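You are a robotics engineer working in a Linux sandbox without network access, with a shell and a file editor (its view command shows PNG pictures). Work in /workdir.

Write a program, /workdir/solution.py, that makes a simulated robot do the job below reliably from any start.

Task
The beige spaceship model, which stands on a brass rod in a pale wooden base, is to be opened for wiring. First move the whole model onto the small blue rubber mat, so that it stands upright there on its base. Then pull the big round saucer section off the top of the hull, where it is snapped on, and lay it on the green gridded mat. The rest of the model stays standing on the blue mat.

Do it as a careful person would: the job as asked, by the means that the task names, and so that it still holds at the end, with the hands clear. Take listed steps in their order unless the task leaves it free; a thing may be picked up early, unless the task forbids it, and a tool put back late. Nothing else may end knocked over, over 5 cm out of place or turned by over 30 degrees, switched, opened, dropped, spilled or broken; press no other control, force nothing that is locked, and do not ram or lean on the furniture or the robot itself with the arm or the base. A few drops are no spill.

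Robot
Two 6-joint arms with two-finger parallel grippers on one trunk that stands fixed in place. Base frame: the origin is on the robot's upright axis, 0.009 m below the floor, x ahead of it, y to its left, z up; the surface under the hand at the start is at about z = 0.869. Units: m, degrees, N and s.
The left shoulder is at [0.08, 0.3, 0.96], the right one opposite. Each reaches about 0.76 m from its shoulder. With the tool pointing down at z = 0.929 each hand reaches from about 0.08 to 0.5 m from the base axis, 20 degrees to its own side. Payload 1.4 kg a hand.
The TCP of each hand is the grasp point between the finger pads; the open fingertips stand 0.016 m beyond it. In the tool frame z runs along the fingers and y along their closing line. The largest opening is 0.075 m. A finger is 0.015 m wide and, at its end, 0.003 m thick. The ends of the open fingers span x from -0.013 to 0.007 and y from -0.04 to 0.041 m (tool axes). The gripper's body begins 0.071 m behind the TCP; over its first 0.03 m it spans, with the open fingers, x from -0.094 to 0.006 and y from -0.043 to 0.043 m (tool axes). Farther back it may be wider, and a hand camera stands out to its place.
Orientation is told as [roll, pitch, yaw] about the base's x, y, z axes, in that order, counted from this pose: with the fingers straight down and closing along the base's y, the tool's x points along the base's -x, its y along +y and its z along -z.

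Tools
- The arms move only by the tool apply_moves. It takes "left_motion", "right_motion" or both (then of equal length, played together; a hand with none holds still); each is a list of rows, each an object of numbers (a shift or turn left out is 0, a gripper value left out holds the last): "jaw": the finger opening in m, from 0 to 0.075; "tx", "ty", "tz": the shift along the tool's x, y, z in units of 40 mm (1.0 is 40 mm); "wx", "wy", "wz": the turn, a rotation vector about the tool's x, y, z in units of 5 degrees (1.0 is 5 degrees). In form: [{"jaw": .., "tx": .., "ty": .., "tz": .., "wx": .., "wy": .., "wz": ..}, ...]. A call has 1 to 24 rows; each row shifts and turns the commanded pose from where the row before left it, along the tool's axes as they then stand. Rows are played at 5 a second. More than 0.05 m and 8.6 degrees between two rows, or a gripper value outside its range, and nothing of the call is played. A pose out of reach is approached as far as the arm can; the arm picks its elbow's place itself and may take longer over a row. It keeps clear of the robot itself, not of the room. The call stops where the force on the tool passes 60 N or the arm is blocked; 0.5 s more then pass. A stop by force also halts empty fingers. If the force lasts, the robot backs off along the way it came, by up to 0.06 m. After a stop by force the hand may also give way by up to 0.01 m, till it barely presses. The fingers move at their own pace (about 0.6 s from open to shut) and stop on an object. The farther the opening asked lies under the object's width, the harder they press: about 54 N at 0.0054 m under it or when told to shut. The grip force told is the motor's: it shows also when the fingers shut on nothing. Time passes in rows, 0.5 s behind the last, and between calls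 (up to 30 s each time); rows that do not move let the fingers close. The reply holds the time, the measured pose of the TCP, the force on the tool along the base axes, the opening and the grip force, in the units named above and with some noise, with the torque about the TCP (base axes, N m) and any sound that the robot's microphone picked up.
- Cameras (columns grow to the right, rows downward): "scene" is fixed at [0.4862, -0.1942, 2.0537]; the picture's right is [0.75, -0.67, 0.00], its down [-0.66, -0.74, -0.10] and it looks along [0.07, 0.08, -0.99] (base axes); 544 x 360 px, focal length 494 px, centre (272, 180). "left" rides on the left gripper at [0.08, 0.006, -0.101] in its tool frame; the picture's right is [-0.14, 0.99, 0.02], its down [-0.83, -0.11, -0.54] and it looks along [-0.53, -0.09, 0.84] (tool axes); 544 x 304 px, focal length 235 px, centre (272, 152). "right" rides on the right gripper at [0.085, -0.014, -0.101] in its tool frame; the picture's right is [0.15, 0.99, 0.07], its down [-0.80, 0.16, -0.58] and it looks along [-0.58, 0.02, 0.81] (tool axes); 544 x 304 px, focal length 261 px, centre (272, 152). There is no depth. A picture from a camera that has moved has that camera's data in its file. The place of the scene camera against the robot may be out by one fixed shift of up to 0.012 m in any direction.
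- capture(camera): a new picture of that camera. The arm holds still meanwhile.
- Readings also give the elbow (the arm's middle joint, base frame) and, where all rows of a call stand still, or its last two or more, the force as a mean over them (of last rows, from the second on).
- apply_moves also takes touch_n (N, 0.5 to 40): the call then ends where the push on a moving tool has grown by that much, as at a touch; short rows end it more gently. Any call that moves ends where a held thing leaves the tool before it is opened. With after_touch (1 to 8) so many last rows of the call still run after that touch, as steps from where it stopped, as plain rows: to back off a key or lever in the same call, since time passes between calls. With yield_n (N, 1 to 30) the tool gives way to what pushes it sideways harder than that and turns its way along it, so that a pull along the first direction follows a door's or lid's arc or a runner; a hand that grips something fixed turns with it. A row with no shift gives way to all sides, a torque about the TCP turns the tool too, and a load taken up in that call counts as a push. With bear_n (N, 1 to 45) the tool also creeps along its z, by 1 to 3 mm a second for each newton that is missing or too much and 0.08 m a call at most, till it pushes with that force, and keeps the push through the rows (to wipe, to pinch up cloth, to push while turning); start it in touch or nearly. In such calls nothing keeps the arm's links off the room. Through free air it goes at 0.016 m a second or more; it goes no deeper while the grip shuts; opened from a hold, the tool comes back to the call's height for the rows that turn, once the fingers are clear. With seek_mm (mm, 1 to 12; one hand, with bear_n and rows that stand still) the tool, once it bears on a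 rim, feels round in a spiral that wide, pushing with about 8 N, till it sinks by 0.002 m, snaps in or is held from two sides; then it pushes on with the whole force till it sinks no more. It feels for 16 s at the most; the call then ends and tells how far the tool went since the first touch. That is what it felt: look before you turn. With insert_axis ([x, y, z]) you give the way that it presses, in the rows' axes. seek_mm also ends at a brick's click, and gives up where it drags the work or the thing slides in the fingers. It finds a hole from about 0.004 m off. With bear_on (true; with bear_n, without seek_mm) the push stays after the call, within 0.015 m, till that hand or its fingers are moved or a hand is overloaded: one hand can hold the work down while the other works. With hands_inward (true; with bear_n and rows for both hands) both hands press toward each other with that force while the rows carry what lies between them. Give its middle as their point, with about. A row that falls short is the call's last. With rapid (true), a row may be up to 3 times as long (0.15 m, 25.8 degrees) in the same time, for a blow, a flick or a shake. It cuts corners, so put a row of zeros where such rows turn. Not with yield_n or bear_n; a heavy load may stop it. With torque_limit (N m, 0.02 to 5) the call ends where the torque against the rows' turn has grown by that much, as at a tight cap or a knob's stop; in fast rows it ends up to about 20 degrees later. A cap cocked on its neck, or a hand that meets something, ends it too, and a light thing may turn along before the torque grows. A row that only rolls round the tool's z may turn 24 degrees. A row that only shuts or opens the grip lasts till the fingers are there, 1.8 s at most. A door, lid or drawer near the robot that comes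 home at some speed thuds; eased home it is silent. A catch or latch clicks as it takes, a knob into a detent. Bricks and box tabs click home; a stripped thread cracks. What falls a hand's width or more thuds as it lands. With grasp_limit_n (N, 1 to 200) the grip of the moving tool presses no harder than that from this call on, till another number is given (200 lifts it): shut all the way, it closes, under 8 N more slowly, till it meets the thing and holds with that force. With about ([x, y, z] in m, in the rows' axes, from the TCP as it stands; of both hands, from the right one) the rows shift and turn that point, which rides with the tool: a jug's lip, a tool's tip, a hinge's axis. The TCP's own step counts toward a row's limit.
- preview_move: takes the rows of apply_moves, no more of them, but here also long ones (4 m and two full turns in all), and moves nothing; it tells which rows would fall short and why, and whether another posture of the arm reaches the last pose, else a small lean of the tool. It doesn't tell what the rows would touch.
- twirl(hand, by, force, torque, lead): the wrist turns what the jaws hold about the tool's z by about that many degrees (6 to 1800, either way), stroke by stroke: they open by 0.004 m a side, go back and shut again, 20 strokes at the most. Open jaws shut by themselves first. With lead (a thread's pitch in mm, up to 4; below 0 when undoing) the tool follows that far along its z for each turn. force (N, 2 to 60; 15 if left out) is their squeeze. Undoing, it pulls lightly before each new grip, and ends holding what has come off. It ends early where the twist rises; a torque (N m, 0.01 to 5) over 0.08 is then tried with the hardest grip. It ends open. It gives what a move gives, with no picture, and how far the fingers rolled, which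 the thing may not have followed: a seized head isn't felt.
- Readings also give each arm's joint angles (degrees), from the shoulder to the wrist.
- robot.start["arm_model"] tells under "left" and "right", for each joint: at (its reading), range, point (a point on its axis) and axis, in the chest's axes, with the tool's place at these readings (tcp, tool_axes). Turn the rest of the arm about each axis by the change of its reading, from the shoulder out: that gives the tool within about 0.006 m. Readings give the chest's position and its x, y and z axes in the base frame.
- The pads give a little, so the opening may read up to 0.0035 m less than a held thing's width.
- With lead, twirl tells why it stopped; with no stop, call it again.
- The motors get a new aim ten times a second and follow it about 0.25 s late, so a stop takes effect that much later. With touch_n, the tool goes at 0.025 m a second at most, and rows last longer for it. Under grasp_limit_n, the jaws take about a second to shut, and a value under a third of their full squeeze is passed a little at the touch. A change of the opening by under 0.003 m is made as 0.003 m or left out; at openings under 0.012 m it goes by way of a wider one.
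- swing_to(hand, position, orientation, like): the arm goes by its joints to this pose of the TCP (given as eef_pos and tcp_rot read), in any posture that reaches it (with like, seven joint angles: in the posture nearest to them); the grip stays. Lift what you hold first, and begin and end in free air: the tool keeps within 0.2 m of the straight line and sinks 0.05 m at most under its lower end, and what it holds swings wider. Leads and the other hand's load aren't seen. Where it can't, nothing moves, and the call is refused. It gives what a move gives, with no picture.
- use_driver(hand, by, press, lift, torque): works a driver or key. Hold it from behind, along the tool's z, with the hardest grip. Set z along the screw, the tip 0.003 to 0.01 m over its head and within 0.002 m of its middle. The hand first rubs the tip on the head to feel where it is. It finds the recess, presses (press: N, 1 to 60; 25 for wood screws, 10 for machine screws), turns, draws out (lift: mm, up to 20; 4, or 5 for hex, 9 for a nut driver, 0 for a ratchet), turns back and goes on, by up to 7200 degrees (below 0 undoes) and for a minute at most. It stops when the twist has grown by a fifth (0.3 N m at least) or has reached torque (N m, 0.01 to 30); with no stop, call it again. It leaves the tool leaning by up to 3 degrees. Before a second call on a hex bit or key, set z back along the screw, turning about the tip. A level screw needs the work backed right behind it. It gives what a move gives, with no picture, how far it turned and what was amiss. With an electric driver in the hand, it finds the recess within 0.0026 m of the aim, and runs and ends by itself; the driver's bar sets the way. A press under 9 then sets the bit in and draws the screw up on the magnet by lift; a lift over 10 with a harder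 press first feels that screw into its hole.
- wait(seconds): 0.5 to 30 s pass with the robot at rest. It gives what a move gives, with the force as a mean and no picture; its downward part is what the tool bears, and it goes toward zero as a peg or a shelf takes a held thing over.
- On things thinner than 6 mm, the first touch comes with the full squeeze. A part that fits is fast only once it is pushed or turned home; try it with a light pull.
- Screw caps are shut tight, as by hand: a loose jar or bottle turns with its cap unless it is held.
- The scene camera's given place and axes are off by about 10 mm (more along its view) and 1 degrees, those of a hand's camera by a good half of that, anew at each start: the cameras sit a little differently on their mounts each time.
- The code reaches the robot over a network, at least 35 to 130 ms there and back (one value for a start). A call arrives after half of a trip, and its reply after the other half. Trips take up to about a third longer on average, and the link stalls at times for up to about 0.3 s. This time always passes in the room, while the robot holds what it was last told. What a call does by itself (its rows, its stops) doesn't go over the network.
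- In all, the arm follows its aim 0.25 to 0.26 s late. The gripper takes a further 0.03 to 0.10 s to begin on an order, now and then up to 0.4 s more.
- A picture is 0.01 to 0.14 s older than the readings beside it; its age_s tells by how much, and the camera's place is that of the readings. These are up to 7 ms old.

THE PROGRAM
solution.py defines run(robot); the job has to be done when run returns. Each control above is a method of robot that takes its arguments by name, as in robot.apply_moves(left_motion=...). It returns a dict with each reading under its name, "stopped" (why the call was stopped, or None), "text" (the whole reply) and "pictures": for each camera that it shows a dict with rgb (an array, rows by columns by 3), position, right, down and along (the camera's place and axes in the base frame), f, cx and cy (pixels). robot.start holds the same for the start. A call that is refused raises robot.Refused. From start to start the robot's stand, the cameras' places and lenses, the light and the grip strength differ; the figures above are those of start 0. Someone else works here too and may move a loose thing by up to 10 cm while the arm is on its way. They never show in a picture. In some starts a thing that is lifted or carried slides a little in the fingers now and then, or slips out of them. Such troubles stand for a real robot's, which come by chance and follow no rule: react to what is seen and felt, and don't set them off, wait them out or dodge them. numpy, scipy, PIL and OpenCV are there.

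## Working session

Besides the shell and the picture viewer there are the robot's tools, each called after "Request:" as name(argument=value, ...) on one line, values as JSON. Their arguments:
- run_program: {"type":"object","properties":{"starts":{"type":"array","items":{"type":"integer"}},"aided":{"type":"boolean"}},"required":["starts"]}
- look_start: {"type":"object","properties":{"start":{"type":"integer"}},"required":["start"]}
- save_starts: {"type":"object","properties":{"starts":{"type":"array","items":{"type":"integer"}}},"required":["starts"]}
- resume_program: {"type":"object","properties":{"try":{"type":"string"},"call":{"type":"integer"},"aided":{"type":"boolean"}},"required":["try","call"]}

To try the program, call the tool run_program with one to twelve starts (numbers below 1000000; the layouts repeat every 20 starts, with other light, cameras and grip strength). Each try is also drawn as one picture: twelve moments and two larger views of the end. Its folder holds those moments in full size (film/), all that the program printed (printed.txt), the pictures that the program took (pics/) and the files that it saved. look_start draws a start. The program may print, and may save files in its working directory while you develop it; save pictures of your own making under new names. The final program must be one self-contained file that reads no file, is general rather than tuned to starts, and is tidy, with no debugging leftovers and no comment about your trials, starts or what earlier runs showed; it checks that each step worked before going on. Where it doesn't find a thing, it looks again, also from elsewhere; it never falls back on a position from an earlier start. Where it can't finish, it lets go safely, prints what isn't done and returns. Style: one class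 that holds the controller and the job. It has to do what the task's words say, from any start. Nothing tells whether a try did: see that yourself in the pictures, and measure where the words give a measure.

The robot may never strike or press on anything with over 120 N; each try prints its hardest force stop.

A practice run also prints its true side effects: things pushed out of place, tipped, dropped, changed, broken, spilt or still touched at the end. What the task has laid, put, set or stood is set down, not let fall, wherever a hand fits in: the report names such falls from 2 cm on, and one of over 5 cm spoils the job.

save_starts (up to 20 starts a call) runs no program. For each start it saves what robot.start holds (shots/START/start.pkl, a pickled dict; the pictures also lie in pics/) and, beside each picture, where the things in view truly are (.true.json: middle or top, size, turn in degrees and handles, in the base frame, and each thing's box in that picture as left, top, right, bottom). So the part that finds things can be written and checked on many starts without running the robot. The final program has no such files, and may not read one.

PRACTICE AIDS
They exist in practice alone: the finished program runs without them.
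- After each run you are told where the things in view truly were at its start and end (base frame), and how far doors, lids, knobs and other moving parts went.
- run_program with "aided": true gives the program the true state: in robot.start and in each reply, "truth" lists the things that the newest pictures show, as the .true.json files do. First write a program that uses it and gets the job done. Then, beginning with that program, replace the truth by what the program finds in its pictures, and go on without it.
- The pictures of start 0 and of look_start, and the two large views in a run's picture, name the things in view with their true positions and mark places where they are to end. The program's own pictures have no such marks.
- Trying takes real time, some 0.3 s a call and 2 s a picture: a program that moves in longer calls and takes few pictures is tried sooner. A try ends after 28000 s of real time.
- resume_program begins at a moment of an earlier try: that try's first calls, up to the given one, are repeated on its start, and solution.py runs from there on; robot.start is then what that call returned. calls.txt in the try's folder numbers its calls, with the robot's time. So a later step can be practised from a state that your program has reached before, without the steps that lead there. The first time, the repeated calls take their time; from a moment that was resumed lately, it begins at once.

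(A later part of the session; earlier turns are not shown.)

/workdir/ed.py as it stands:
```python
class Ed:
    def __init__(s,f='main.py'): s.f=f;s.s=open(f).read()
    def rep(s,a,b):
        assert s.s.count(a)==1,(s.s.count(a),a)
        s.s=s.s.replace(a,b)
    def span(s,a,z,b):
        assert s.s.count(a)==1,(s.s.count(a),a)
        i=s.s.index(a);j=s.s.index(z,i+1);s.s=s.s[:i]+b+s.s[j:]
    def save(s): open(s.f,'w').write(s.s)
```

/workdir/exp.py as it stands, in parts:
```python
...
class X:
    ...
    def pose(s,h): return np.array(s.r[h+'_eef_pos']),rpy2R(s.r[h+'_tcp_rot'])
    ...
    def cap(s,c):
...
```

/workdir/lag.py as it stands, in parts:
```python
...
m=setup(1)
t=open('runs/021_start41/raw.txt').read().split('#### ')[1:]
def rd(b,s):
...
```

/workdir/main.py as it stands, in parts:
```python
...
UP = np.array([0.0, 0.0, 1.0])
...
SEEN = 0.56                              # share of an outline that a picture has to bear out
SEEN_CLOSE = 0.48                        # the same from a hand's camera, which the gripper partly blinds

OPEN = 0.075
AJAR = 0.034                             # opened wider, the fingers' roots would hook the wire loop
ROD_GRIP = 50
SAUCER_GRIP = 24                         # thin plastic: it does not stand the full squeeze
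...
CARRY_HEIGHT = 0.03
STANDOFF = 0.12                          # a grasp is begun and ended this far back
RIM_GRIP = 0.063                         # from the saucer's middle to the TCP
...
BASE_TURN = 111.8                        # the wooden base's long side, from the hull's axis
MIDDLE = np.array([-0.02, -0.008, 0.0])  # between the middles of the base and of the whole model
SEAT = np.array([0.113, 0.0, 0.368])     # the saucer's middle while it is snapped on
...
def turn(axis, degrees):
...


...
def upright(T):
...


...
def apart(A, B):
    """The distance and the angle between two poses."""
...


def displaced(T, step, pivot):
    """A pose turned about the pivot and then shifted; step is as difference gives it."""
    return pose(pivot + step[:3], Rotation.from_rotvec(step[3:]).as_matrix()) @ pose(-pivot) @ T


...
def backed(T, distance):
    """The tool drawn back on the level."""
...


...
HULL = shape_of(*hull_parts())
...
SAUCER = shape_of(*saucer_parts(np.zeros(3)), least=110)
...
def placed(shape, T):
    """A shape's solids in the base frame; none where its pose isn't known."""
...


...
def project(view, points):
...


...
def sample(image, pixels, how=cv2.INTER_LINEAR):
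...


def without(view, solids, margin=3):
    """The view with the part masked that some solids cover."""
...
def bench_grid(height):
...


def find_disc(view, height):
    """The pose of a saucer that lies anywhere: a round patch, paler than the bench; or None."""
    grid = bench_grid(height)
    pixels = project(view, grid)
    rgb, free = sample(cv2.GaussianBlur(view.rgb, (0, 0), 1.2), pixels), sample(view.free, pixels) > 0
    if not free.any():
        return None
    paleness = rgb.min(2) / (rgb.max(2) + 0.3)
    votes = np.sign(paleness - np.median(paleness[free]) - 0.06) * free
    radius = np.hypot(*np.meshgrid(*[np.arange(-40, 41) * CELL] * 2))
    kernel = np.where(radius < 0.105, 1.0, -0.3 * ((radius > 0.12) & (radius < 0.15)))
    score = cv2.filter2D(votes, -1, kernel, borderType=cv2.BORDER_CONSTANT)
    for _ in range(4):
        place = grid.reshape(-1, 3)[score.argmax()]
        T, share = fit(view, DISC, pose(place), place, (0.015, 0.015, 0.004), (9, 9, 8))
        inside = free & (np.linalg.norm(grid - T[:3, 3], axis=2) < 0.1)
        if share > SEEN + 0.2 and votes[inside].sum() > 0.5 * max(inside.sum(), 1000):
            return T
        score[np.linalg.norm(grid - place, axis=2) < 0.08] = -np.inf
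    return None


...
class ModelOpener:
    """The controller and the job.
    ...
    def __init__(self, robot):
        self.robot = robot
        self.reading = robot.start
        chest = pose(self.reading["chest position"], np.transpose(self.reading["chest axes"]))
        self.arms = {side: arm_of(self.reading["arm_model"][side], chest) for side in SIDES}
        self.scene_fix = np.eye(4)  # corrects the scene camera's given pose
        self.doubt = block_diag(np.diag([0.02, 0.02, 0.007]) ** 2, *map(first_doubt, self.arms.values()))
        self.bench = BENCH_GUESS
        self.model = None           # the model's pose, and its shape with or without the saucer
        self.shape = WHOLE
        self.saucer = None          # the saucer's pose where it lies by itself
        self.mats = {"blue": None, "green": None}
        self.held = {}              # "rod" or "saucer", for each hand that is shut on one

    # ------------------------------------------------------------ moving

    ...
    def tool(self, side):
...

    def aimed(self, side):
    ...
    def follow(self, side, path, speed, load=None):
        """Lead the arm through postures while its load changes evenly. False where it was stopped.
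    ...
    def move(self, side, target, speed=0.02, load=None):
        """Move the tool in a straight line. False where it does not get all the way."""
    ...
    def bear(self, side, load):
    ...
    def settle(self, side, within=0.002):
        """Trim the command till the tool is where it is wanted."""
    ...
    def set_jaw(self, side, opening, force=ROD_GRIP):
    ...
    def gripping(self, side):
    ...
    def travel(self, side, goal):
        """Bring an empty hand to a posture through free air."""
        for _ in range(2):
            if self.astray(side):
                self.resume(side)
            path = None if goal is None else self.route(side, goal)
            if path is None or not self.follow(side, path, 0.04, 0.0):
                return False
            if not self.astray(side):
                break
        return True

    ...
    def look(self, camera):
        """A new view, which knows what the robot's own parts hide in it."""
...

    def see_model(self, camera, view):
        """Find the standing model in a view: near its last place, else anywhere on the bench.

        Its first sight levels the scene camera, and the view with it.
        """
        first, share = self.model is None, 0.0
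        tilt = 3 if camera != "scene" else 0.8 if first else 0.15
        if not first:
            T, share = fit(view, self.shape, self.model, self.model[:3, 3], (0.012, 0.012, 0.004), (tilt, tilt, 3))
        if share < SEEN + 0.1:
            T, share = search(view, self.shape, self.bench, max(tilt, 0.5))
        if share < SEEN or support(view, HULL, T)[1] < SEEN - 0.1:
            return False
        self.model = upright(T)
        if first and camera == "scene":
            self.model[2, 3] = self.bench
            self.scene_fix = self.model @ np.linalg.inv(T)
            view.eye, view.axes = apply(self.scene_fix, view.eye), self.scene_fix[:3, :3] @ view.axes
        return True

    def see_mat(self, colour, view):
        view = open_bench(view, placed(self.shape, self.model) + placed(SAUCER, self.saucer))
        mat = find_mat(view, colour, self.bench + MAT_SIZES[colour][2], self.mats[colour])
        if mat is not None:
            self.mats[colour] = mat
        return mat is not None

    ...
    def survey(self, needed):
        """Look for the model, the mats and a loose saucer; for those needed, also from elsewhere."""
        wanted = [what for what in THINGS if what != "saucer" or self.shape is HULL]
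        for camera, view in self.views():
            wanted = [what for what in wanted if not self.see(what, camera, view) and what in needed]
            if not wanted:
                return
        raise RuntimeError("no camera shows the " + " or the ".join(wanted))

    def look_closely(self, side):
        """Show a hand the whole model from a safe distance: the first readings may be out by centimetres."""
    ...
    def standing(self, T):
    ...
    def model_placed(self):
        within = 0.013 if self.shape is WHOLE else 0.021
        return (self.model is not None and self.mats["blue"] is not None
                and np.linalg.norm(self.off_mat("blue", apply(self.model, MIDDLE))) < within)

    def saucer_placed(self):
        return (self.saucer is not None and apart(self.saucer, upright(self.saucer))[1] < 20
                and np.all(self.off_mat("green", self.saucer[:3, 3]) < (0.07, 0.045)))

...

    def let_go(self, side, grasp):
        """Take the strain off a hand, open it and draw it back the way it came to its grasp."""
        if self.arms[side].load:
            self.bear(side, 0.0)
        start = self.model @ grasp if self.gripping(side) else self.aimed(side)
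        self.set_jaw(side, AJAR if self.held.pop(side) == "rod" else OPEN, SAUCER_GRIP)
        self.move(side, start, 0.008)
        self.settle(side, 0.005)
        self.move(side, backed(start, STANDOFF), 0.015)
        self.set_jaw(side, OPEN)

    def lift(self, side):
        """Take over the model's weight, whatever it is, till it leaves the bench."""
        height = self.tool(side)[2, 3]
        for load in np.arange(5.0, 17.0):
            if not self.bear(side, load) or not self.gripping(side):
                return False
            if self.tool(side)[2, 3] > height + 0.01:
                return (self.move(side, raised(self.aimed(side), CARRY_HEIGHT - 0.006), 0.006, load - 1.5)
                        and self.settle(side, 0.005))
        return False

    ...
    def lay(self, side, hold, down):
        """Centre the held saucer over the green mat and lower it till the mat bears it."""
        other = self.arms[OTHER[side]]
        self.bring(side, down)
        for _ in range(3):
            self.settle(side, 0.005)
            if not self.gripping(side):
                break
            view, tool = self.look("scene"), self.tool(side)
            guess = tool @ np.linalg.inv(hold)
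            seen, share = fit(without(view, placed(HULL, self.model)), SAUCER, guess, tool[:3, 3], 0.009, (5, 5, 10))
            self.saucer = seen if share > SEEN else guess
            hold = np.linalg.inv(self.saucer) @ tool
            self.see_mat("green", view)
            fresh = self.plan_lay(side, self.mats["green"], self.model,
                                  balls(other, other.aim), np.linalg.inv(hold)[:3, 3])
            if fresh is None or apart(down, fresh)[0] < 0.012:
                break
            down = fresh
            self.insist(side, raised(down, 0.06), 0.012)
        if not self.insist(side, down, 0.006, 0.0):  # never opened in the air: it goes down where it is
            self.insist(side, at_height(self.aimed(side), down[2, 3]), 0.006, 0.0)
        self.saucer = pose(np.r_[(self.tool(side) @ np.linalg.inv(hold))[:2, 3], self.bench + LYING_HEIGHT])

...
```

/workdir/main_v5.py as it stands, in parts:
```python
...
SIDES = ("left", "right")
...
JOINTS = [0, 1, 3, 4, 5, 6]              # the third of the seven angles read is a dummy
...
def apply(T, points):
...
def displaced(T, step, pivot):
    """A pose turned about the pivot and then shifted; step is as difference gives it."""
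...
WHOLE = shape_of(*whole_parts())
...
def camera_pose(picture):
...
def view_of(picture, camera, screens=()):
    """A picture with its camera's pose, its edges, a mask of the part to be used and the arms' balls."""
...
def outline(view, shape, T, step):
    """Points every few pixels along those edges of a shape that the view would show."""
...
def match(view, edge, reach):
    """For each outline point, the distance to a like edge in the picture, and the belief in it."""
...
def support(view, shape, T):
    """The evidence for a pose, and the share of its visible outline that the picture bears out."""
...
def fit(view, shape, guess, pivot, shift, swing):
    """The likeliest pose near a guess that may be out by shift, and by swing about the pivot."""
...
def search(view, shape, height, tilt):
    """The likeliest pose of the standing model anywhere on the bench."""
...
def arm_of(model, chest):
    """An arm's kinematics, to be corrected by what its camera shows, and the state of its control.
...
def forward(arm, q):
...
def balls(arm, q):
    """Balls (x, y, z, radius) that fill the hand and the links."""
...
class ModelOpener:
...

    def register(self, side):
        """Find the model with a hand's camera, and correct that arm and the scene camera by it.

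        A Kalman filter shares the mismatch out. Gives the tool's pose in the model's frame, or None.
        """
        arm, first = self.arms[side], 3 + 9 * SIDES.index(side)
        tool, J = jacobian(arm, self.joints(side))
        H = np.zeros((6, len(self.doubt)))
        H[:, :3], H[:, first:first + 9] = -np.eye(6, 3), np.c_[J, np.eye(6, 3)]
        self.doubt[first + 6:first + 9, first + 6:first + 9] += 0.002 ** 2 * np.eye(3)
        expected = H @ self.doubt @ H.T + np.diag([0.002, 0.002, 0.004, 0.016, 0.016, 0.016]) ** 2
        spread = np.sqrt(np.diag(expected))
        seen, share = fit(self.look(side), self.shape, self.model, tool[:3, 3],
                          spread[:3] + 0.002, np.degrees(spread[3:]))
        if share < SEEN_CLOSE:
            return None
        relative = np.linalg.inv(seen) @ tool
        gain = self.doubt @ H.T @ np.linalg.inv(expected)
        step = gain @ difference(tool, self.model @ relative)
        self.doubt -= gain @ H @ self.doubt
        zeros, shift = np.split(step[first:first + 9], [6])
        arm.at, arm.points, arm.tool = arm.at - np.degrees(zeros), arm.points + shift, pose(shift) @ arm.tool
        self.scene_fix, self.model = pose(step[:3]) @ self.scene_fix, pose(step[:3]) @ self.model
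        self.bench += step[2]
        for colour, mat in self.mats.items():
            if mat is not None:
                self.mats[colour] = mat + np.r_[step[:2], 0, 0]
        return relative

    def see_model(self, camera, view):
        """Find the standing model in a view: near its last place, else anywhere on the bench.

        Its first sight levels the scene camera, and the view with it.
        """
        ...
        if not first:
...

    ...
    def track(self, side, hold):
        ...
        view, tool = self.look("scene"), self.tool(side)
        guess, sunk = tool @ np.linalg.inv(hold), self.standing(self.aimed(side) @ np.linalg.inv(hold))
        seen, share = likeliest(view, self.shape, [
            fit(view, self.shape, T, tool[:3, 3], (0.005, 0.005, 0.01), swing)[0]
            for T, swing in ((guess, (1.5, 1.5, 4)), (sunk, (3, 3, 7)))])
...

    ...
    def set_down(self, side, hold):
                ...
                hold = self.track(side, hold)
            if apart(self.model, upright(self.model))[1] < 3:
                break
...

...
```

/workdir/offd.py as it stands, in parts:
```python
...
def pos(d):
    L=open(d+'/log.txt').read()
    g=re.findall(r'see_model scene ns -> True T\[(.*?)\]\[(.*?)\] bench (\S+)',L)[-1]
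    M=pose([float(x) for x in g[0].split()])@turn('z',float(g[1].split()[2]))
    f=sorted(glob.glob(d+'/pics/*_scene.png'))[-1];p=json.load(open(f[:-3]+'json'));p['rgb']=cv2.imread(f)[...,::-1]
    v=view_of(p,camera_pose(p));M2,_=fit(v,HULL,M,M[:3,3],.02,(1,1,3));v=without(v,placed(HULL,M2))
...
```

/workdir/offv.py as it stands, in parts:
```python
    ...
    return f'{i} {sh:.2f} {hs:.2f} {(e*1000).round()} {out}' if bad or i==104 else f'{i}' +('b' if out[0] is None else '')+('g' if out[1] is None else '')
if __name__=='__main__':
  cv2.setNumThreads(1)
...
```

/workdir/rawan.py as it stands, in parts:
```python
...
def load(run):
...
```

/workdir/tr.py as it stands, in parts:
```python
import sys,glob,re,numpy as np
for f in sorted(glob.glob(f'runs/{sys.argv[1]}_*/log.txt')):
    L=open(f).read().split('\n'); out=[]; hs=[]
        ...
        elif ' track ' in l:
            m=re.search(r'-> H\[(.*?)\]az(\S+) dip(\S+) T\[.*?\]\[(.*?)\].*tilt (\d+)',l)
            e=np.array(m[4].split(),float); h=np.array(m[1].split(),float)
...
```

View /tmp/a.png

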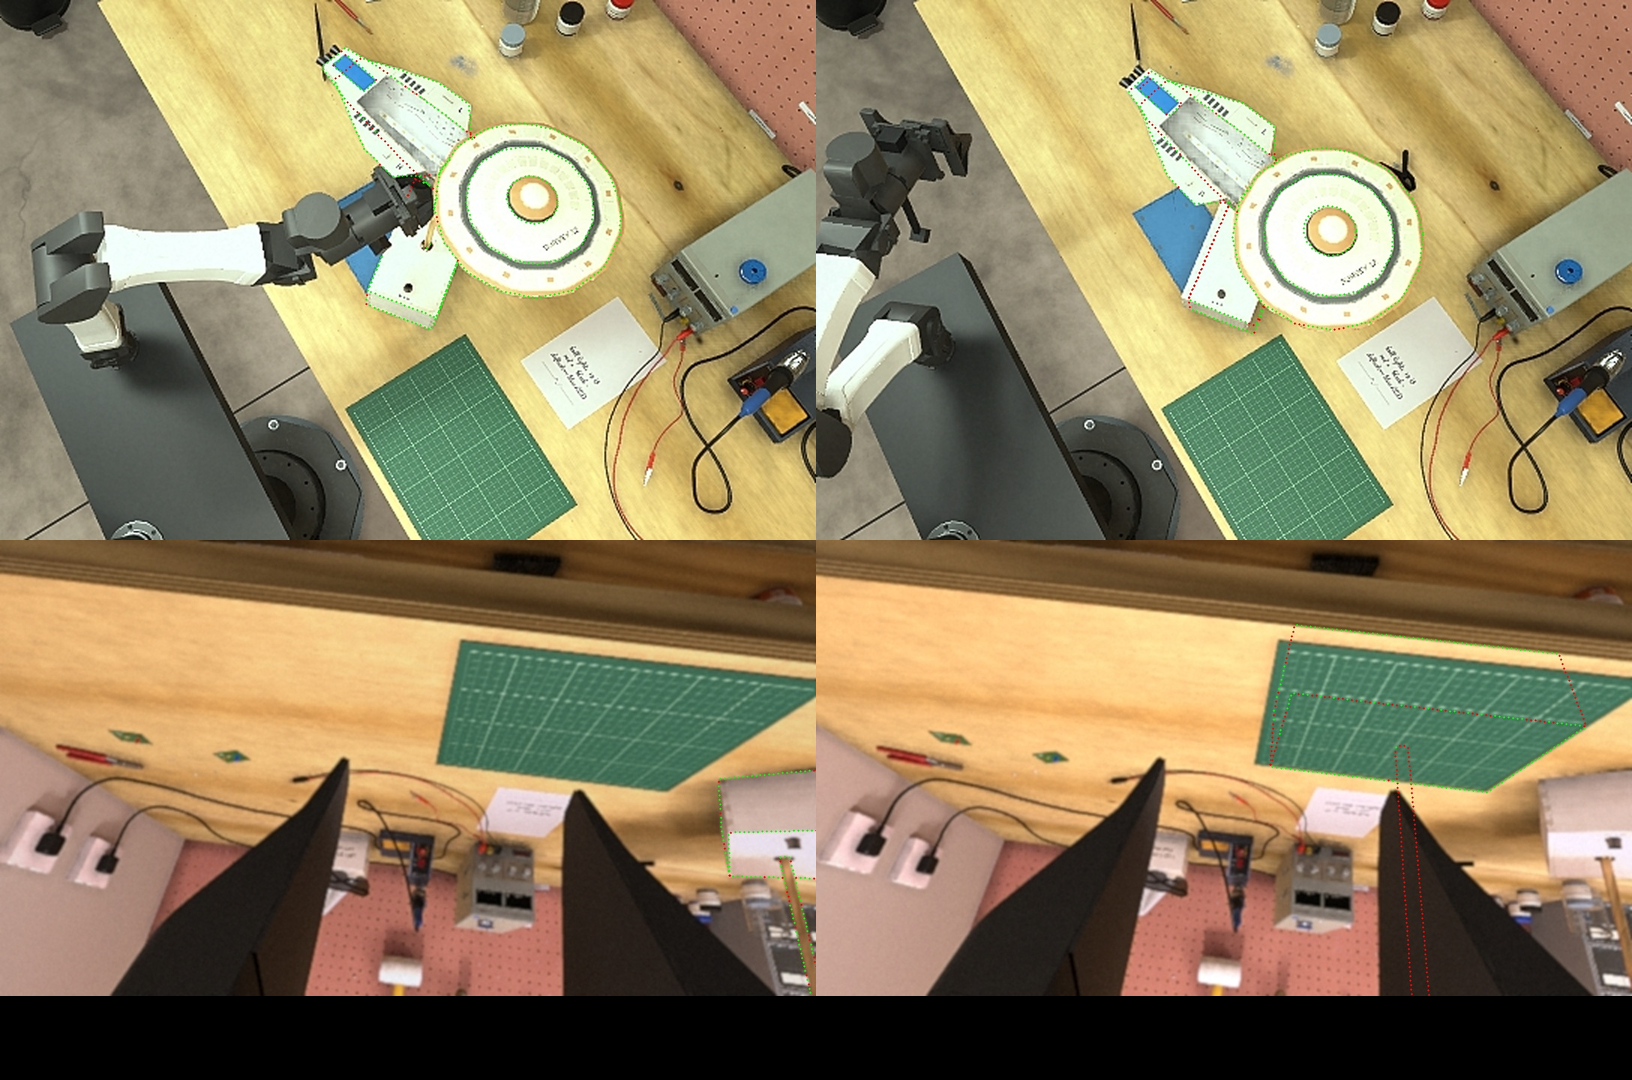

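```bash
cd /workdir && cat > ds.py <<'E'
import sys,glob,re,json,pickle,os
from main_v5 import *
from PIL import Image
from multiprocessing import Pool
AM=eval(open('exp.py').readline()[3:])
def pic(f):
    p=json.load(open(f[:-4]+'.json'));p['rgb']=np.array(Image.open(f).convert('RGB'));return p
def PT(s):
    m=re.search(r'T\[(.*?)\]\[(.*?)\]',s)
    return pose(np.array(m[1].split(),float),Rotation.from_euler('xyz',np.array(m[2].split(),float),degrees=True).as_matrix())
def one(d):
  try:
    raw=open(d+'/raw.txt').read().split('#### ')[1:]
    pics=sorted(glob.glob(d+'/pics/*_scene.png'))[1:];q={};cap={};k=0
    for b in raw:
        n=int(b.split()[0])
        for s in SIDES:
            m=re.search(s+r'_joint angles: (\[.*?\])',b)
            if m:q[s]=np.array(eval(m[1]))[JOINTS]
        if "capture {'camera': 'scene'}" in b.split('\n')[0]: cap[n]=(pics[k],dict(q));k+=1
    assert k==len(pics)
    L=open(d+'/log.txt').read().split('\n')
    first=next(l for l in L if ' search ' in l);T0=PT(first);M0=PT(next(l for l in L if 'see_model' in l))
    fix=M0@np.linalg.inv(T0);model=M0;out=[];hull=False
    arms={s:arm_of(AM[s],pose((0,0,.96))) for s in SIDES}
    for l in L:
        if not l.startswith('['):continue
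        n=int(l[1:4])
        if 'pop' in l:hull=True
        if ' register ' in l:
            s=l.split()[l.split().index('register')+1];M=PT(l);fix=pose((M-model)[:3,3])@fix;model=M
            dq=np.array(re.search(r'dq\[(.*?)\]',l)[1].split(),float);sh=np.array(re.search(r'sh\[(.*?)\]',l)[1].split(),float)/1000
            a=arms[s];a.at=a.nominal.at-dq;a.points=a.nominal.points+sh;a.tool=pose(sh)@a.nominal.tool
        elif (' track ' in l or ' see_model scene' in l) and 'vs true' in l:
            prev,model=model,PT(l)
            if n in cap:
                f,qq=cap[n];tr=' track ' in l
                s=l.split()[l.split().index('track')+1] if tr else None
                e=np.array(re.search(r'vs true \[(.*?)\]',l)[1].split(),float)/1000
                out.append(dict(d=d,n=n,f=f,fix=fix,T=model,prev=prev,track=tr,hull=hull,tool=forward(arms[s],qq[s]) if tr else None,
                   screens=[balls(arms[x],qq[x]) for x in SIDES],tilt=int(re.search(r'tilt (\d+)',l)[1]),centre=apply(model,(-.055,-.006,.1725))-e))
    return out
  except Exception as x:
    print(d,repr(x));return []
if __name__=='__main__':
    ds=[os.path.dirname(f) for f in sorted(glob.glob('runs/0[2-4]*/log.txt')) if 'vs true' in open(f).read() and ' track ' in open(f).read()]
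    D=sum(map(one,ds),[]);pickle.dump(D,open('ds.pkl','wb'));print(len(ds),len(D),sum(e['track'] for e in D))
E
python3 ds.py | tail -8; cat > b1.py <<'E'
from ds import *
D=[e for e in pickle.load(open('ds.pkl','rb')) if e['track']]
def basesup(v,T):
    ed=outline(v,WHOLE,T,3);low=apply(np.linalg.inv(T),ed.points)[:,2]<0.075
    b=match(v,ed,1)[1];return b[low].sum(),low.sum()
def one(e):
    p=pic(e['f']);v=view_of(p,e['fix']@camera_pose(p),e['screens']);piv=e['tool'][:3,3];out=[]
    top=apply(e['T'],(0,0,.35));rng=np.random.default_rng(e['n'])
    for k in range(3):
        g=displaced(e['T'],np.r_[0,0,0,rng.normal(size=2)*.04*(k>0),0],top)
        T,s=fit(v,WHOLE,g,piv,(.005,.005,.01),(1.5,1.5,4) if k else (3,3,7))
        out.append((T,s,*basesup(v,T),support(v,WHOLE,T)[0]))
    return out
if __name__=='__main__':
    cv2.setNumThreads(1)
    with Pool(2) as P:R=P.map(one,D)
    pickle.dump((D,R),open('b1.pkl','wb'))
E
export OMP_NUM_THREADS=1 OPENBLAS_NUM_THREADS=1; time python3 b1.py
```

```text
45 1152 391
real	2m25.915s
user	4m33.151s
sys	0m8.234s
```

```bash
cd /workdir && cat > b2.py <<'E'
from ds import *
np.set_printoptions(precision=2,suppress=True,linewidth=200)
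D,R=pickle.load(open('b1.pkl','rb'))
rows=[]
for e,r in zip(D,R):
    for T,s,m,n,ev in r:
        t=apart(T,upright(T))[1]
        rows.append((abs(t-e['tilt']),m,n,m/max(n,1),s,t,e['tilt'],ev-max(x[4] for x in r)))
A=np.array(rows);N=[f"{e['d'][5:]}:{e['n']}" for e in D for _ in range(3)]
print('err pct',np.percentile(A[:,0],[50,90,95,99]))
print('matched pct',np.percentile(A[:,1],[1,5,10,25,50,75]),'share',np.percentile(A[:,3],[1,5,10,25,50,75]))
for lo,hi in((0,5),(5,10),(10,15),(15,20),(20,30),(30,45),(45,200)):
    k=(A[:,1]>=lo)&(A[:,1]<hi);print(lo,hi,k.sum(),np.percentile(A[k,0],[50,90,100]) if k.any() else '')
for lo,hi in((0,.3),(.3,.4),(.4,.5),(.5,.6),(.6,.7),(.7,1.1)):
    k=(A[:,3]>=lo)&(A[:,3]<hi);print(lo,hi,k.sum(),np.percentile(A[k,0],[50,90,100]) if k.any() else '')
for i in np.argsort(-A[:,0])[:32]:print(N[i],A[i])
E
python3 b2.py
```

```text
err pct [0.33 0.8  1.34 3.39]
matched pct [11.43 19.12 24.15 34.   48.31 59.23] share [0.33 0.48 0.56 0.65 0.74 0.82]
0 5 0 
5 10 6 [2.09 2.61 2.8 ]
10 15 28 [0.79 2.2  3.55]
15 20 29 [0.67 1.44 2.29]
20 30 124 [0.59 2.21 4.88]
30 45 311 [0.38 0.91 6.78]
45 200 675 [0.29 0.57 0.87]
0 0.3 6 [2.03 3.28 3.55]
0.3 0.4 22 [0.91 2.78 4.74]
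0.4 0.5 48 [0.88 3.49 4.88]
0.5 0.6 112 [0.4  1.75 6.78]
0.6 0.7 237 [0.35 0.65 2.22]
0.7 1.1 748 [0.31 0.68 1.65]
045_start55507:50 [ 6.78 32.07 62.    0.52  0.79  6.78  0.   -1.91]
045_start55507:50 [ 4.88 27.01 60.    0.45  0.79  4.88  0.   -1.38]
045_start55507:50 [ 4.88 27.55 60.    0.46  0.79  4.88  0.    0.  ]
021_start47:100 [  4.74  25.52  65.     0.39   0.76   5.74   1.   -13.38]
046_start55507:54 [ 4.06 28.18 59.    0.48  0.8   5.06  1.    0.  ]
046_start55507:54 [ 3.75 29.54 62.    0.48  0.8   4.75  1.   -0.34]
045_start55507:57 [ 3.55 11.46 44.    0.26  0.78  5.45  9.   -1.8 ]
021_start47:106 [ 3.5  33.01 70.    0.47  0.78  4.5   1.   -0.59]
021_start47:100 [ 3.49 33.91 69.    0.49  0.78  4.49  1.   -0.08]
021_start47:108 [ 3.47 33.62 70.    0.48  0.79  4.47  1.   -1.93]
021_start47:100 [ 3.45 33.77 68.    0.5   0.78  4.45  1.    0.  ]
020_start40:47 [  3.44  39.77  73.     0.54   0.77   3.44   0.   -13.43]
021_start47:106 [ 3.36 32.32 68.    0.48  0.78  4.36  1.    0.  ]
021_start47:93 [ 3.19 28.51 59.    0.48  0.8   4.19  1.   -0.38]
021_start47:98 [ 3.14 32.12 67.    0.48  0.8   4.14  1.    0.  ]
021_start47:93 [ 3.12 27.03 58.    0.47  0.8   4.12  1.   -1.  ]
045_start55507:53 [ 3.1  34.99 62.    0.56  0.81  4.1   1.   -0.07]
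026_start52:47 [ 3.01 11.7  30.    0.39  0.79  3.01  0.   -2.93]
045_start55507:57 [ 3.   10.8  37.    0.29  0.79  6.    9.    0.  ]
045_start55507:53 [ 2.98 34.22 61.    0.56  0.81  3.98  1.    0.  ]
021_start47:93 [ 2.97 28.1  61.    0.46  0.79  3.97  1.    0.  ]
045_start55507:53 [ 2.94 34.1  61.    0.56  0.81  3.94  1.   -0.07]
026_start52:47 [ 2.8   8.62 25.    0.34  0.79  2.8   0.   -4.76]
026_start50:47 [ 2.62 21.67 56.    0.39  0.75  2.62  0.   -8.85]
027_start50:47 [ 2.46 21.34 56.    0.38  0.75  2.46  0.   -9.91]
045_start55507:57 [ 2.42  9.5  32.    0.3   0.8   6.58  9.   -0.35]
020_start36:61 [ 2.38  6.8  18.    0.38  0.81  2.38  0.   -4.88]
046_start55507:62 [ 2.38 34.13 58.    0.59  0.82  3.38  1.   -0.39]
021_start47:95 [ 2.29 29.53 62.    0.48  0.8   2.29  0.    0.  ]
046_start55507:62 [ 2.29 33.9  58.    0.58  0.82  3.29  1.    0.  ]
027_start54:47 [ 2.29 18.45 42.    0.44  0.78  2.29  0.   -4.45]
021_start47:95 [ 2.28 28.75 62.    0.46  0.8   2.28  0.   -0.44]
```

```bash
cd /workdir && cp main.py main_hand.py && cp main_v5.py main.py && python3 - <<'E'
from ed import Ed
e=Ed()
e.rep('''    """Which points lie behind one of the shape's solids, as seen from the eye."""
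    hidden = np.zeros(len(points), bool)
    for faces in shape.faces:
        rate = (eye - points) @ faces[:, :3].T
''','''    """Which points lie behind one of the shape's solids, as seen from the eye.

    The rays are slim cones: an edge that only just shows would be taken for the nearer one.
    """
    hidden, rays = np.zeros(len(points), bool), eye - points
    widening = 0.025 * np.linalg.norm(rays, axis=1, keepdims=True)
    for faces in shape.faces:
        rate = rays @ faces[:, :3].T - widening
''')
e.save()
E
sed -i 's/from main_v5 import/from main import/' ds.py; export OMP_NUM_THREADS=1 OPENBLAS_NUM_THREADS=1; python3 b1.py; sed -i 's/\[:32\]/[:20]/' b2.py; python3 b2.py
```

```text
err pct [0.33 0.73 0.99 1.95]
matched pct [ 0.    2.77 17.01 30.55 45.2  56.47] share [0.   0.7  0.74 0.79 0.84 0.88]
0 5 67 [0.71 1.95 3.81]
5 10 21 [0.66 1.92 3.5 ]
10 15 22 [0.59 1.47 2.3 ]
15 20 29 [0.62 1.54 2.36]
20 30 137 [0.38 0.98 1.48]
30 45 306 [0.35 0.7  2.71]
45 200 591 [0.28 0.56 0.83]
0 0.3 20 [0.61 2.56 3.81]
0.3 0.4 1 [0.53 0.53 0.53]
0.4 0.5 3 [2.36 3.16 3.36]
0.5 0.6 3 [2.3  2.62 2.71]
0.6 0.7 30 [0.57 1.91 3.5 ]
0.7 1.1 1116 [0.32 0.71 2.09]
045_start55507:57 [ 3.81  0.03  1.    0.03  0.84  5.19  9.   -0.5 ]
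045_start55507:57 [ 3.6   0.03  1.    0.03  0.84  5.4   9.   -0.02]
020_start40:47 [ 3.5   8.27 12.    0.69  0.81  3.5   0.   -7.7 ]
045_start55507:57 [3.36 1.82 4.   0.46 0.83 5.64 9.   0.  ]
026_start52:47 [ 2.97  5.58  9.    0.62  0.82  2.97  0.   -6.79]
045_start59915:80 [  2.71  36.43  69.     0.53   0.77   2.71   0.   -19.  ]
021_start47:95 [ 2.45  1.03  8.    0.13  0.83  2.45  0.   -2.66]
027_start50:47 [  2.36  18.43  41.     0.45   0.82   2.36   0.   -14.23]
027_start54:47 [ 2.3  10.16 19.    0.53  0.82  2.3   0.   -6.14]
045_start55507:53 [ 2.25  1.68  9.    0.19  0.83  3.25  1.   -2.89]
045_start55507:48 [ 2.09  0.84  1.    0.84  0.85  2.09  0.   -1.16]
020_start36:61 [ 2.03  1.34  2.    0.67  0.85  2.03  0.   -1.59]
021_start43:51 [ 1.92  6.97  8.    0.87  0.86  0.08  2.   -0.63]
046_start55507:51 [ 1.89  0.7   1.    0.7   0.85  2.89  1.   -1.52]
045_start55507:46 [ 1.85  3.68  5.    0.74  0.84  2.85  1.   -3.72]
020_start36:61 [ 1.8   1.29  2.    0.65  0.84  1.8   0.   -3.97]
021_start43:49 [ 1.71  3.68  5.    0.74  0.85  0.29  2.   -1.71]
046_start55507:51 [ 1.71  1.74  2.    0.87  0.85  2.71  1.   -0.88]
021_start43:51 [1.7  7.42 8.   0.93 0.86 0.3  2.   0.  ]
020_start39:53 [ 1.63 18.36 23.    0.8   0.85  0.37  2.   -0.01]
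```

```bash
cd /workdir && python3 - <<'E'
from ed import Ed
e=Ed()
e.rep('''def displaced(T, step, pivot):''','''def lean(T):
    return apart(T, upright(T))[1]


def displaced(T, step, pivot):''')
e.rep("apart(self.saucer, upright(self.saucer))[1] < 20","lean(self.saucer) < 20")
e.rep("if apart(self.model, upright(self.model))[1] < 3:","if lean(self.model) < PLUMB:")
e.rep('''
OPEN = 0.075''','''PLUMB = 1.8                              # a model that seems to lean less than this stands upright

OPEN = 0.075''')
e.rep('''def find_disc(view, height):''','''def pale_parts(view, points, bench):
    """For a grid of points: 1 where the picture is paler than the bench, else -1; 0 where it is masked."""
    rgb = cv2.GaussianBlur(view.rgb, (0, 0), 1.2)
    paleness = rgb.min(2) / (rgb.max(2) + 0.3)
    around, pixels = project(view, bench_grid(bench)), project(view, points)
    usual = sample(paleness, around)[sample(view.free, around) > 0]
    return np.sign(sample(paleness, pixels) - np.median(np.r_[usual, 1]) - 0.06) * sample(view.free, pixels)


def find_disc(view, height):''')
e.span('''    pixels = project(view, grid)
    rgb, free =''','''    radius = np.hypot''','''    votes = pale_parts(view, grid, height)
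''')
e.rep("inside = free & (","inside = (votes != 0) & (")
e.span('''        Its first sight levels''','''        if first and camera == "scene":''','''        It may lean, with one edge of its base on a mat. Its first sight levels the scene camera.
        """
        first, T, share = self.model is None, None, 0.0
        tilt = 3 if camera != "scene" else 0.8 if first else 0.15
        if not first:
            T, share = fit(view, self.shape, self.model, self.model[:3, 3], (0.012, 0.012, 0.004), (tilt, tilt, 3))
        if share < SEEN + 0.1:
            T, share = max((T, share), search(view, self.shape, self.bench, max(tilt, 0.5)), key=lambda item: item[1])
        if share < SEEN:
            return False
        leaning = False
        if camera != "scene":
            if pale_parts(view, apply(T, BASE_CORE)[None], self.bench).sum() <= 0:
                return False
        elif not first:
            tipped, more = fit(view, self.shape, T, apply(T, SEAT * UP), 0.003, (2, 2, 1))
            if more > share + 0.04 and apart(T, tipped)[1] > PLUMB / 2:
                T = tipped
            leaning = lean(T) > PLUMB
        if support(view, HULL, T)[1] < SEEN - 0.1:
            return False
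        self.model = T if leaning else upright(T)
''')
e.rep('''MIDDLE = np.array''','''BASE_CORE = list(product((-0.03, 0.03), (-0.05, 0, 0.05), (0.02, 0.05)))  # points well inside it
MIDDLE = np.array''')
e.rep('''        guess, sunk = tool @ np.linalg.inv(hold), self.standing(self.aimed(side) @ np.linalg.inv(hold))
''','''        guess = tool @ np.linalg.inv(hold)
        sunk = self.standing(pose(tool[:3, 3], self.aimed(side)[:3, :3]) @ np.linalg.inv(hold))
''')
e.rep("(0.005, 0.005, 0.01), swing)","(0.003, 0.003, 0.01), swing)")
e.save()
E
cat > b3.py <<'E'
from ds import *
import main
D=[e for e in pickle.load(open('ds.pkl','rb')) if not e['track']]
D=[e for i,e in enumerate(D) if e['n']>8 and (e['tilt']>0 and e['tilt']<12 or (e['tilt']==0 and (i%6==0 or (e['n']>50 and i%2==0))))]
def one(e):
    p=pic(e['f']);v=view_of(p,e['fix']@camera_pose(p),e['screens'])
    m=ModelOpener.__new__(ModelOpener);m.model=upright(e['prev']);m.shape=HULL if e['hull'] else WHOLE;m.bench=e['T'][2,3];m.model[2,3]=m.bench
    ok=m.see_model('scene',v);T=m.model if ok else e['T']
    vv=v if e['hull'] else without(v,placed(SAUCER,T@pose(SEAT)))
    return ok,lean(T),e['tilt'],support(v,m.shape,T)[1],support(v,HULL,T)[1],support(vv,HULL,T)[1],np.linalg.norm((apply(T,(-.055,-.006,.1725))-e['centre'])[:2])*1000,apart(T,e['T'])[0]*1000,e['hull']
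if __name__=='__main__':
    np.set_printoptions(precision=2,suppress=True,linewidth=200);cv2.setNumThreads(1)
    with Pool(2) as P:A=np.array(P.map(one,D),float)
    print(len(A));print(np.percentile(A,[0,1,5,50,95,99,100],axis=0))
    for e,a in zip(D,A):
        if not a[0] or abs(a[1]-a[2])>1.5 or a[4]<.53 or (a[2]==0 and a[7]>6):print(e['d'][5:],e['n'],a)
    print('leaning',[(round(a[1],1),int(a[2])) for a in A.tolist() if a[2]>1])
E
export OMP_NUM_THREADS=1 OPENBLAS_NUM_THREADS=1; time python3 b3.py
```

```text
250
[[ 1.    0.    0.    0.67  0.53  0.67  0.15  0.13  0.  ]
 [ 1.    0.    0.    0.68  0.55  0.68  0.88  0.29  0.  ]
 [ 1.    0.    0.    0.72  0.57  0.71  2.36  0.56  0.  ]
 [ 1.    0.    0.    0.82  0.68  0.78  6.22  1.67  0.  ]
 [ 1.    2.93  3.    0.85  0.79  0.83 10.81  4.22  1.  ]
 [ 1.    5.7   6.    0.86  0.82  0.84 15.14 30.37  1.  ]
 [ 1.    9.92 10.    0.86  0.85  0.85 21.84 56.36  1.  ]]
045_start55507 77 [ 1.    8.04 10.    0.83  0.61  0.74  7.73 45.03  0.  ]
leaning [(2.0, 2), (3.0, 3), (2.9, 3), (5.7, 6), (5.7, 6), (9.9, 10), (8.0, 10), (2.9, 3), (2.9, 3), (2.9, 3), (2.9, 3), (2.9, 3), (2.9, 3), (3.0, 3), (2.9, 3)]
real	0m57.920s
user	1m44.329s
sys	0m3.338s
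```

```bash
cd /workdir && python3 - <<'E'
from ed import Ed
e=Ed()
e.span('''    def see_model(self, camera, view):''','''    def see_mat(''','''    def find_model(self, view, tilt):
        """The standing model's pose in a view: near its last place, else anywhere on the bench; or None."""
        T, share = None, 0.0
        if self.model is not None:
            T, share = fit(view, self.shape, self.model, self.model[:3, 3], (0.012, 0.012, 0.004), (tilt, tilt, 3))
        if share < SEEN + 0.1:
            T, share = max((T, share), search(view, self.shape, self.bench, max(tilt, 0.5)), key=lambda item: item[1])
        return T if share > SEEN else None

    def see_model(self, camera, view):
        """Take the model's pose from a view. Its first sight levels the scene camera, and the view with it.

        Later it may lean, with one edge of its base on a mat. A hand sees little more than the base,
        so that has to be of the right colour.
        """
        first = self.model is None
        T = self.find_model(view, 3 if camera != "scene" else 0.8 if first else 0.15)
        if T is None:
            return False
        if camera == "scene" and not first:
            tipped, share = fit(view, self.shape, T, apply(T, SEAT * UP), 0.003, (2, 2, 1))
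            if share > support(view, self.shape, T)[1] + 0.04:
                T = tipped
        if support(without(view, placed(SAUCER, T @ pose(SEAT))), HULL, T)[1] < SEEN_CLOSE:
            return False
        if camera != "scene" and pale_parts(view, apply(T, BASE_CORE)[None], self.bench).sum() <= 0:
            return False
        self.model = T if camera == "scene" and not first and lean(T) > PLUMB else upright(T)
        if first and camera == "scene":
            self.model[2, 3] = self.bench
            self.scene_fix = self.model @ np.linalg.inv(T)
            view.eye, view.axes = apply(self.scene_fix, view.eye), self.scene_fix[:3, :3] @ view.axes
        return True

''')
e.rep('''        return (self.model is not None and self.mats["blue"] is not None
''','''        return (self.model is not None and self.mats["blue"] is not None and lean(self.model) < 5
''')
e.rep('''        self.held = {}              # "rod" or "saucer", for each hand that is shut on one
''','''        self.held = {}              # "rod" or "saucer", for each hand that is shut on one
        self.pace = BRISK           # of an empty hand
''')
e.rep('''STANDOFF = 0.12 ''','''BRISK = 0.04                             # m a row
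WARY = 0.012                             # the same, once something has been met or lost from sight
STANDOFF = 0.12 ''')
e.rep('''            if path is None or not self.follow(side, path, 0.04, 0.0):
                return False
''','''            if path is None:
                return False
            if not self.follow(side, path, self.pace, 0.0):
                self.pace = WARY
                return False
''')
e.rep('''            if not wanted:
                return
''','''            if not wanted:
                return
            if "model" in wanted:
                self.pace = WARY
''')
e.span('''    def let_go(self''','''    def lift(''','''    def let_go(self, side, grasp):
        """Take the strain off a hand, open it and draw it back the way it came to its grasp."""
        if self.arms[side].load:
            self.bear(side, 0.0)
        firm, rod = self.gripping(side), self.held.pop(side) == "rod"
        self.set_jaw(side, AJAR if rod else OPEN, SAUCER_GRIP)
        if firm and rod:
            self.see_model("scene", self.look("scene"))  # it may have rocked to a new rest
        start = self.model @ grasp if firm else self.aimed(side)
        self.move(side, start, 0.008)
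        self.settle(side, 0.005)
        self.move(side, backed(start, STANDOFF), 0.015)
        self.set_jaw(side, OPEN)

''')
e.save()
E
cat > b4.py <<'E'
from ds import *
for d,fs,T in(('046_start51102',None,pose((.568,.177,.855))@turn('z',-74)),('045_start55507',None,pose((.432,-.025,.858))@turn('z',-58))):
    for f in sorted(glob.glob(f'runs/{d}/pics/*_[lr]*.png')):
        p=pic(f);C=camera_pose(p)
        if int(os.path.basename(f)[:3])<60 or C[2,2]>0:continue
        v=view_of(p,C);v.free[(np.asarray(p['rgb']).max(2)<60)]=0
        m=ModelOpener.__new__(ModelOpener);m.model=T;m.shape=WHOLE;m.bench=T[2,3]
        S,s=search(v,WHOLE,m.bench,3);F,t=fit(v,WHOLE,T,T[:3,3],.02,3)
        print(f[5:],'search',S[:2,3].round(2),round(s,2),pale_parts(v,apply(S,BASE_CORE)[None],m.bench).sum(),'local',round(t,2),pale_parts(v,apply(F,BASE_CORE)[None],m.bench).sum(),m.see_model('left',v))
E
python3 b4.py; grep -n "import" offp.py | head -3; ls shots | sort -n | tr '\n' ' ' | cut -c1-200;  export OMP_NUM_THREADS=1 OPENBLAS_NUM_THREADS=1; timeout 550 python3 offv.py 100 220
```

```text
046_start51102/pics/073_right.png search [ 0.41 -0.18] 0.63 -12.0 local 0.67 10.0 True
046_start51102/pics/097_right.png search [ 0.35 -0.18] 0.65 -12.0 local 0.65 9.0 True
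045_start55507/pics/101_right.png search [0.62 0.22] 0.56 -12.0 local 0.26 11.0 False
045_start55507/pics/104_left.png search [ 0.51 -0.18] 0.55 -2.0 local 0.34 -9.0 False
045_start55507/pics/106_right.png search [ 0.34 -0.28] 0.44 -7.0 local 0.36 5.0 False
045_start55507/pics/109_left.png search [0.7  0.32] 0.47 -12.0 local 0.32 -10.0 False
2:import pickle,json,time,sys,os
3:from main import *
0 1 2 3 5 6 7 8 9 10 11 12 13 14 15 16 17 18 19 20 21 22 23 25 26 27 28 29 30 31 32 33 34 35 36 37 38 39 40 41 100 101 102 103 104 105 106 107 108 109 110 111 112 113 114 115 116 117 118 119 120 121 1multiprocessing.pool.RemoteTraceback: 
"""
Traceback (most recent call last):
  File "/workdir/offv.py", line 11, in one
    if m.see_mat(c,'scene',v):
       ~~~~~~~~~^^^^^^^^^^^^^
TypeError: ModelOpener.see_mat() takes 3 positional arguments but 4 were given
"""

The above exception was the direct cause of the following exception:

Traceback (most recent call last):
  File "/workdir/offv.py", line 19, in <module>
    with Pool(2) as P: print(' | '.join(P.map(one,[i for i in range(*map(int,sys.argv[1:])) if os.path.exists(f'shots/{i}')])))
                                        ~~~~~^^^^^^^^^^^^^^^^^^^^^^^^^^^^^^^^^^^^^^^^^^^^^^^^^^^^^^^^^^^^^^^^^^^^^^^^^^^^^^^^
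TypeError: ModelOpener.see_mat() takes 3 positional arguments but 4 were given
```

```bash
cd /workdir && sed -i "s/m.see_mat(c,'scene',v)/m.see_mat(c,v)/" offv.py; export OMP_NUM_THREADS=1 OPENBLAS_NUM_THREADS=1; timeout 570 python3 offv.py 100 260 | tr '|' '\n' | grep -vE '^ ?[0-9]+[bg]* ?$'; cat main.py dbg.py > solution.py
```

```text
100 0.84 0.71 [ 22. -21.  -6.] [5, 7, 0.86, 0.6] 
 104 0.87 0.73 [ -7. -31.   6.] [None, 7, 0.63, 0.71] 
 106 0.82 0.64 [30.  3.  2.] [6, 6, 0.6, 0.81] 
 116 0.81 0.66 [-5.  1. -2.] [7, 7, 0.62, 0.56] 
 128 0.85 0.74 [ -5. -18.  -4.] [5, None, 0.58, 0.7] 
 145 0.87 0.70 [-2. 20.  0.] [None, 6, 0.57, 0.67] 
 156 0.86 0.77 [36.  7. -2.] [6, None, 0.76, 0.58] 
 162 0.78 0.56 [  3. -13.   6.] [2, 10, 0.74, 0.69] 
 217 0.82 0.67 [ -7. -11.   4.] [6, None, 0.59, 0.74] 
```

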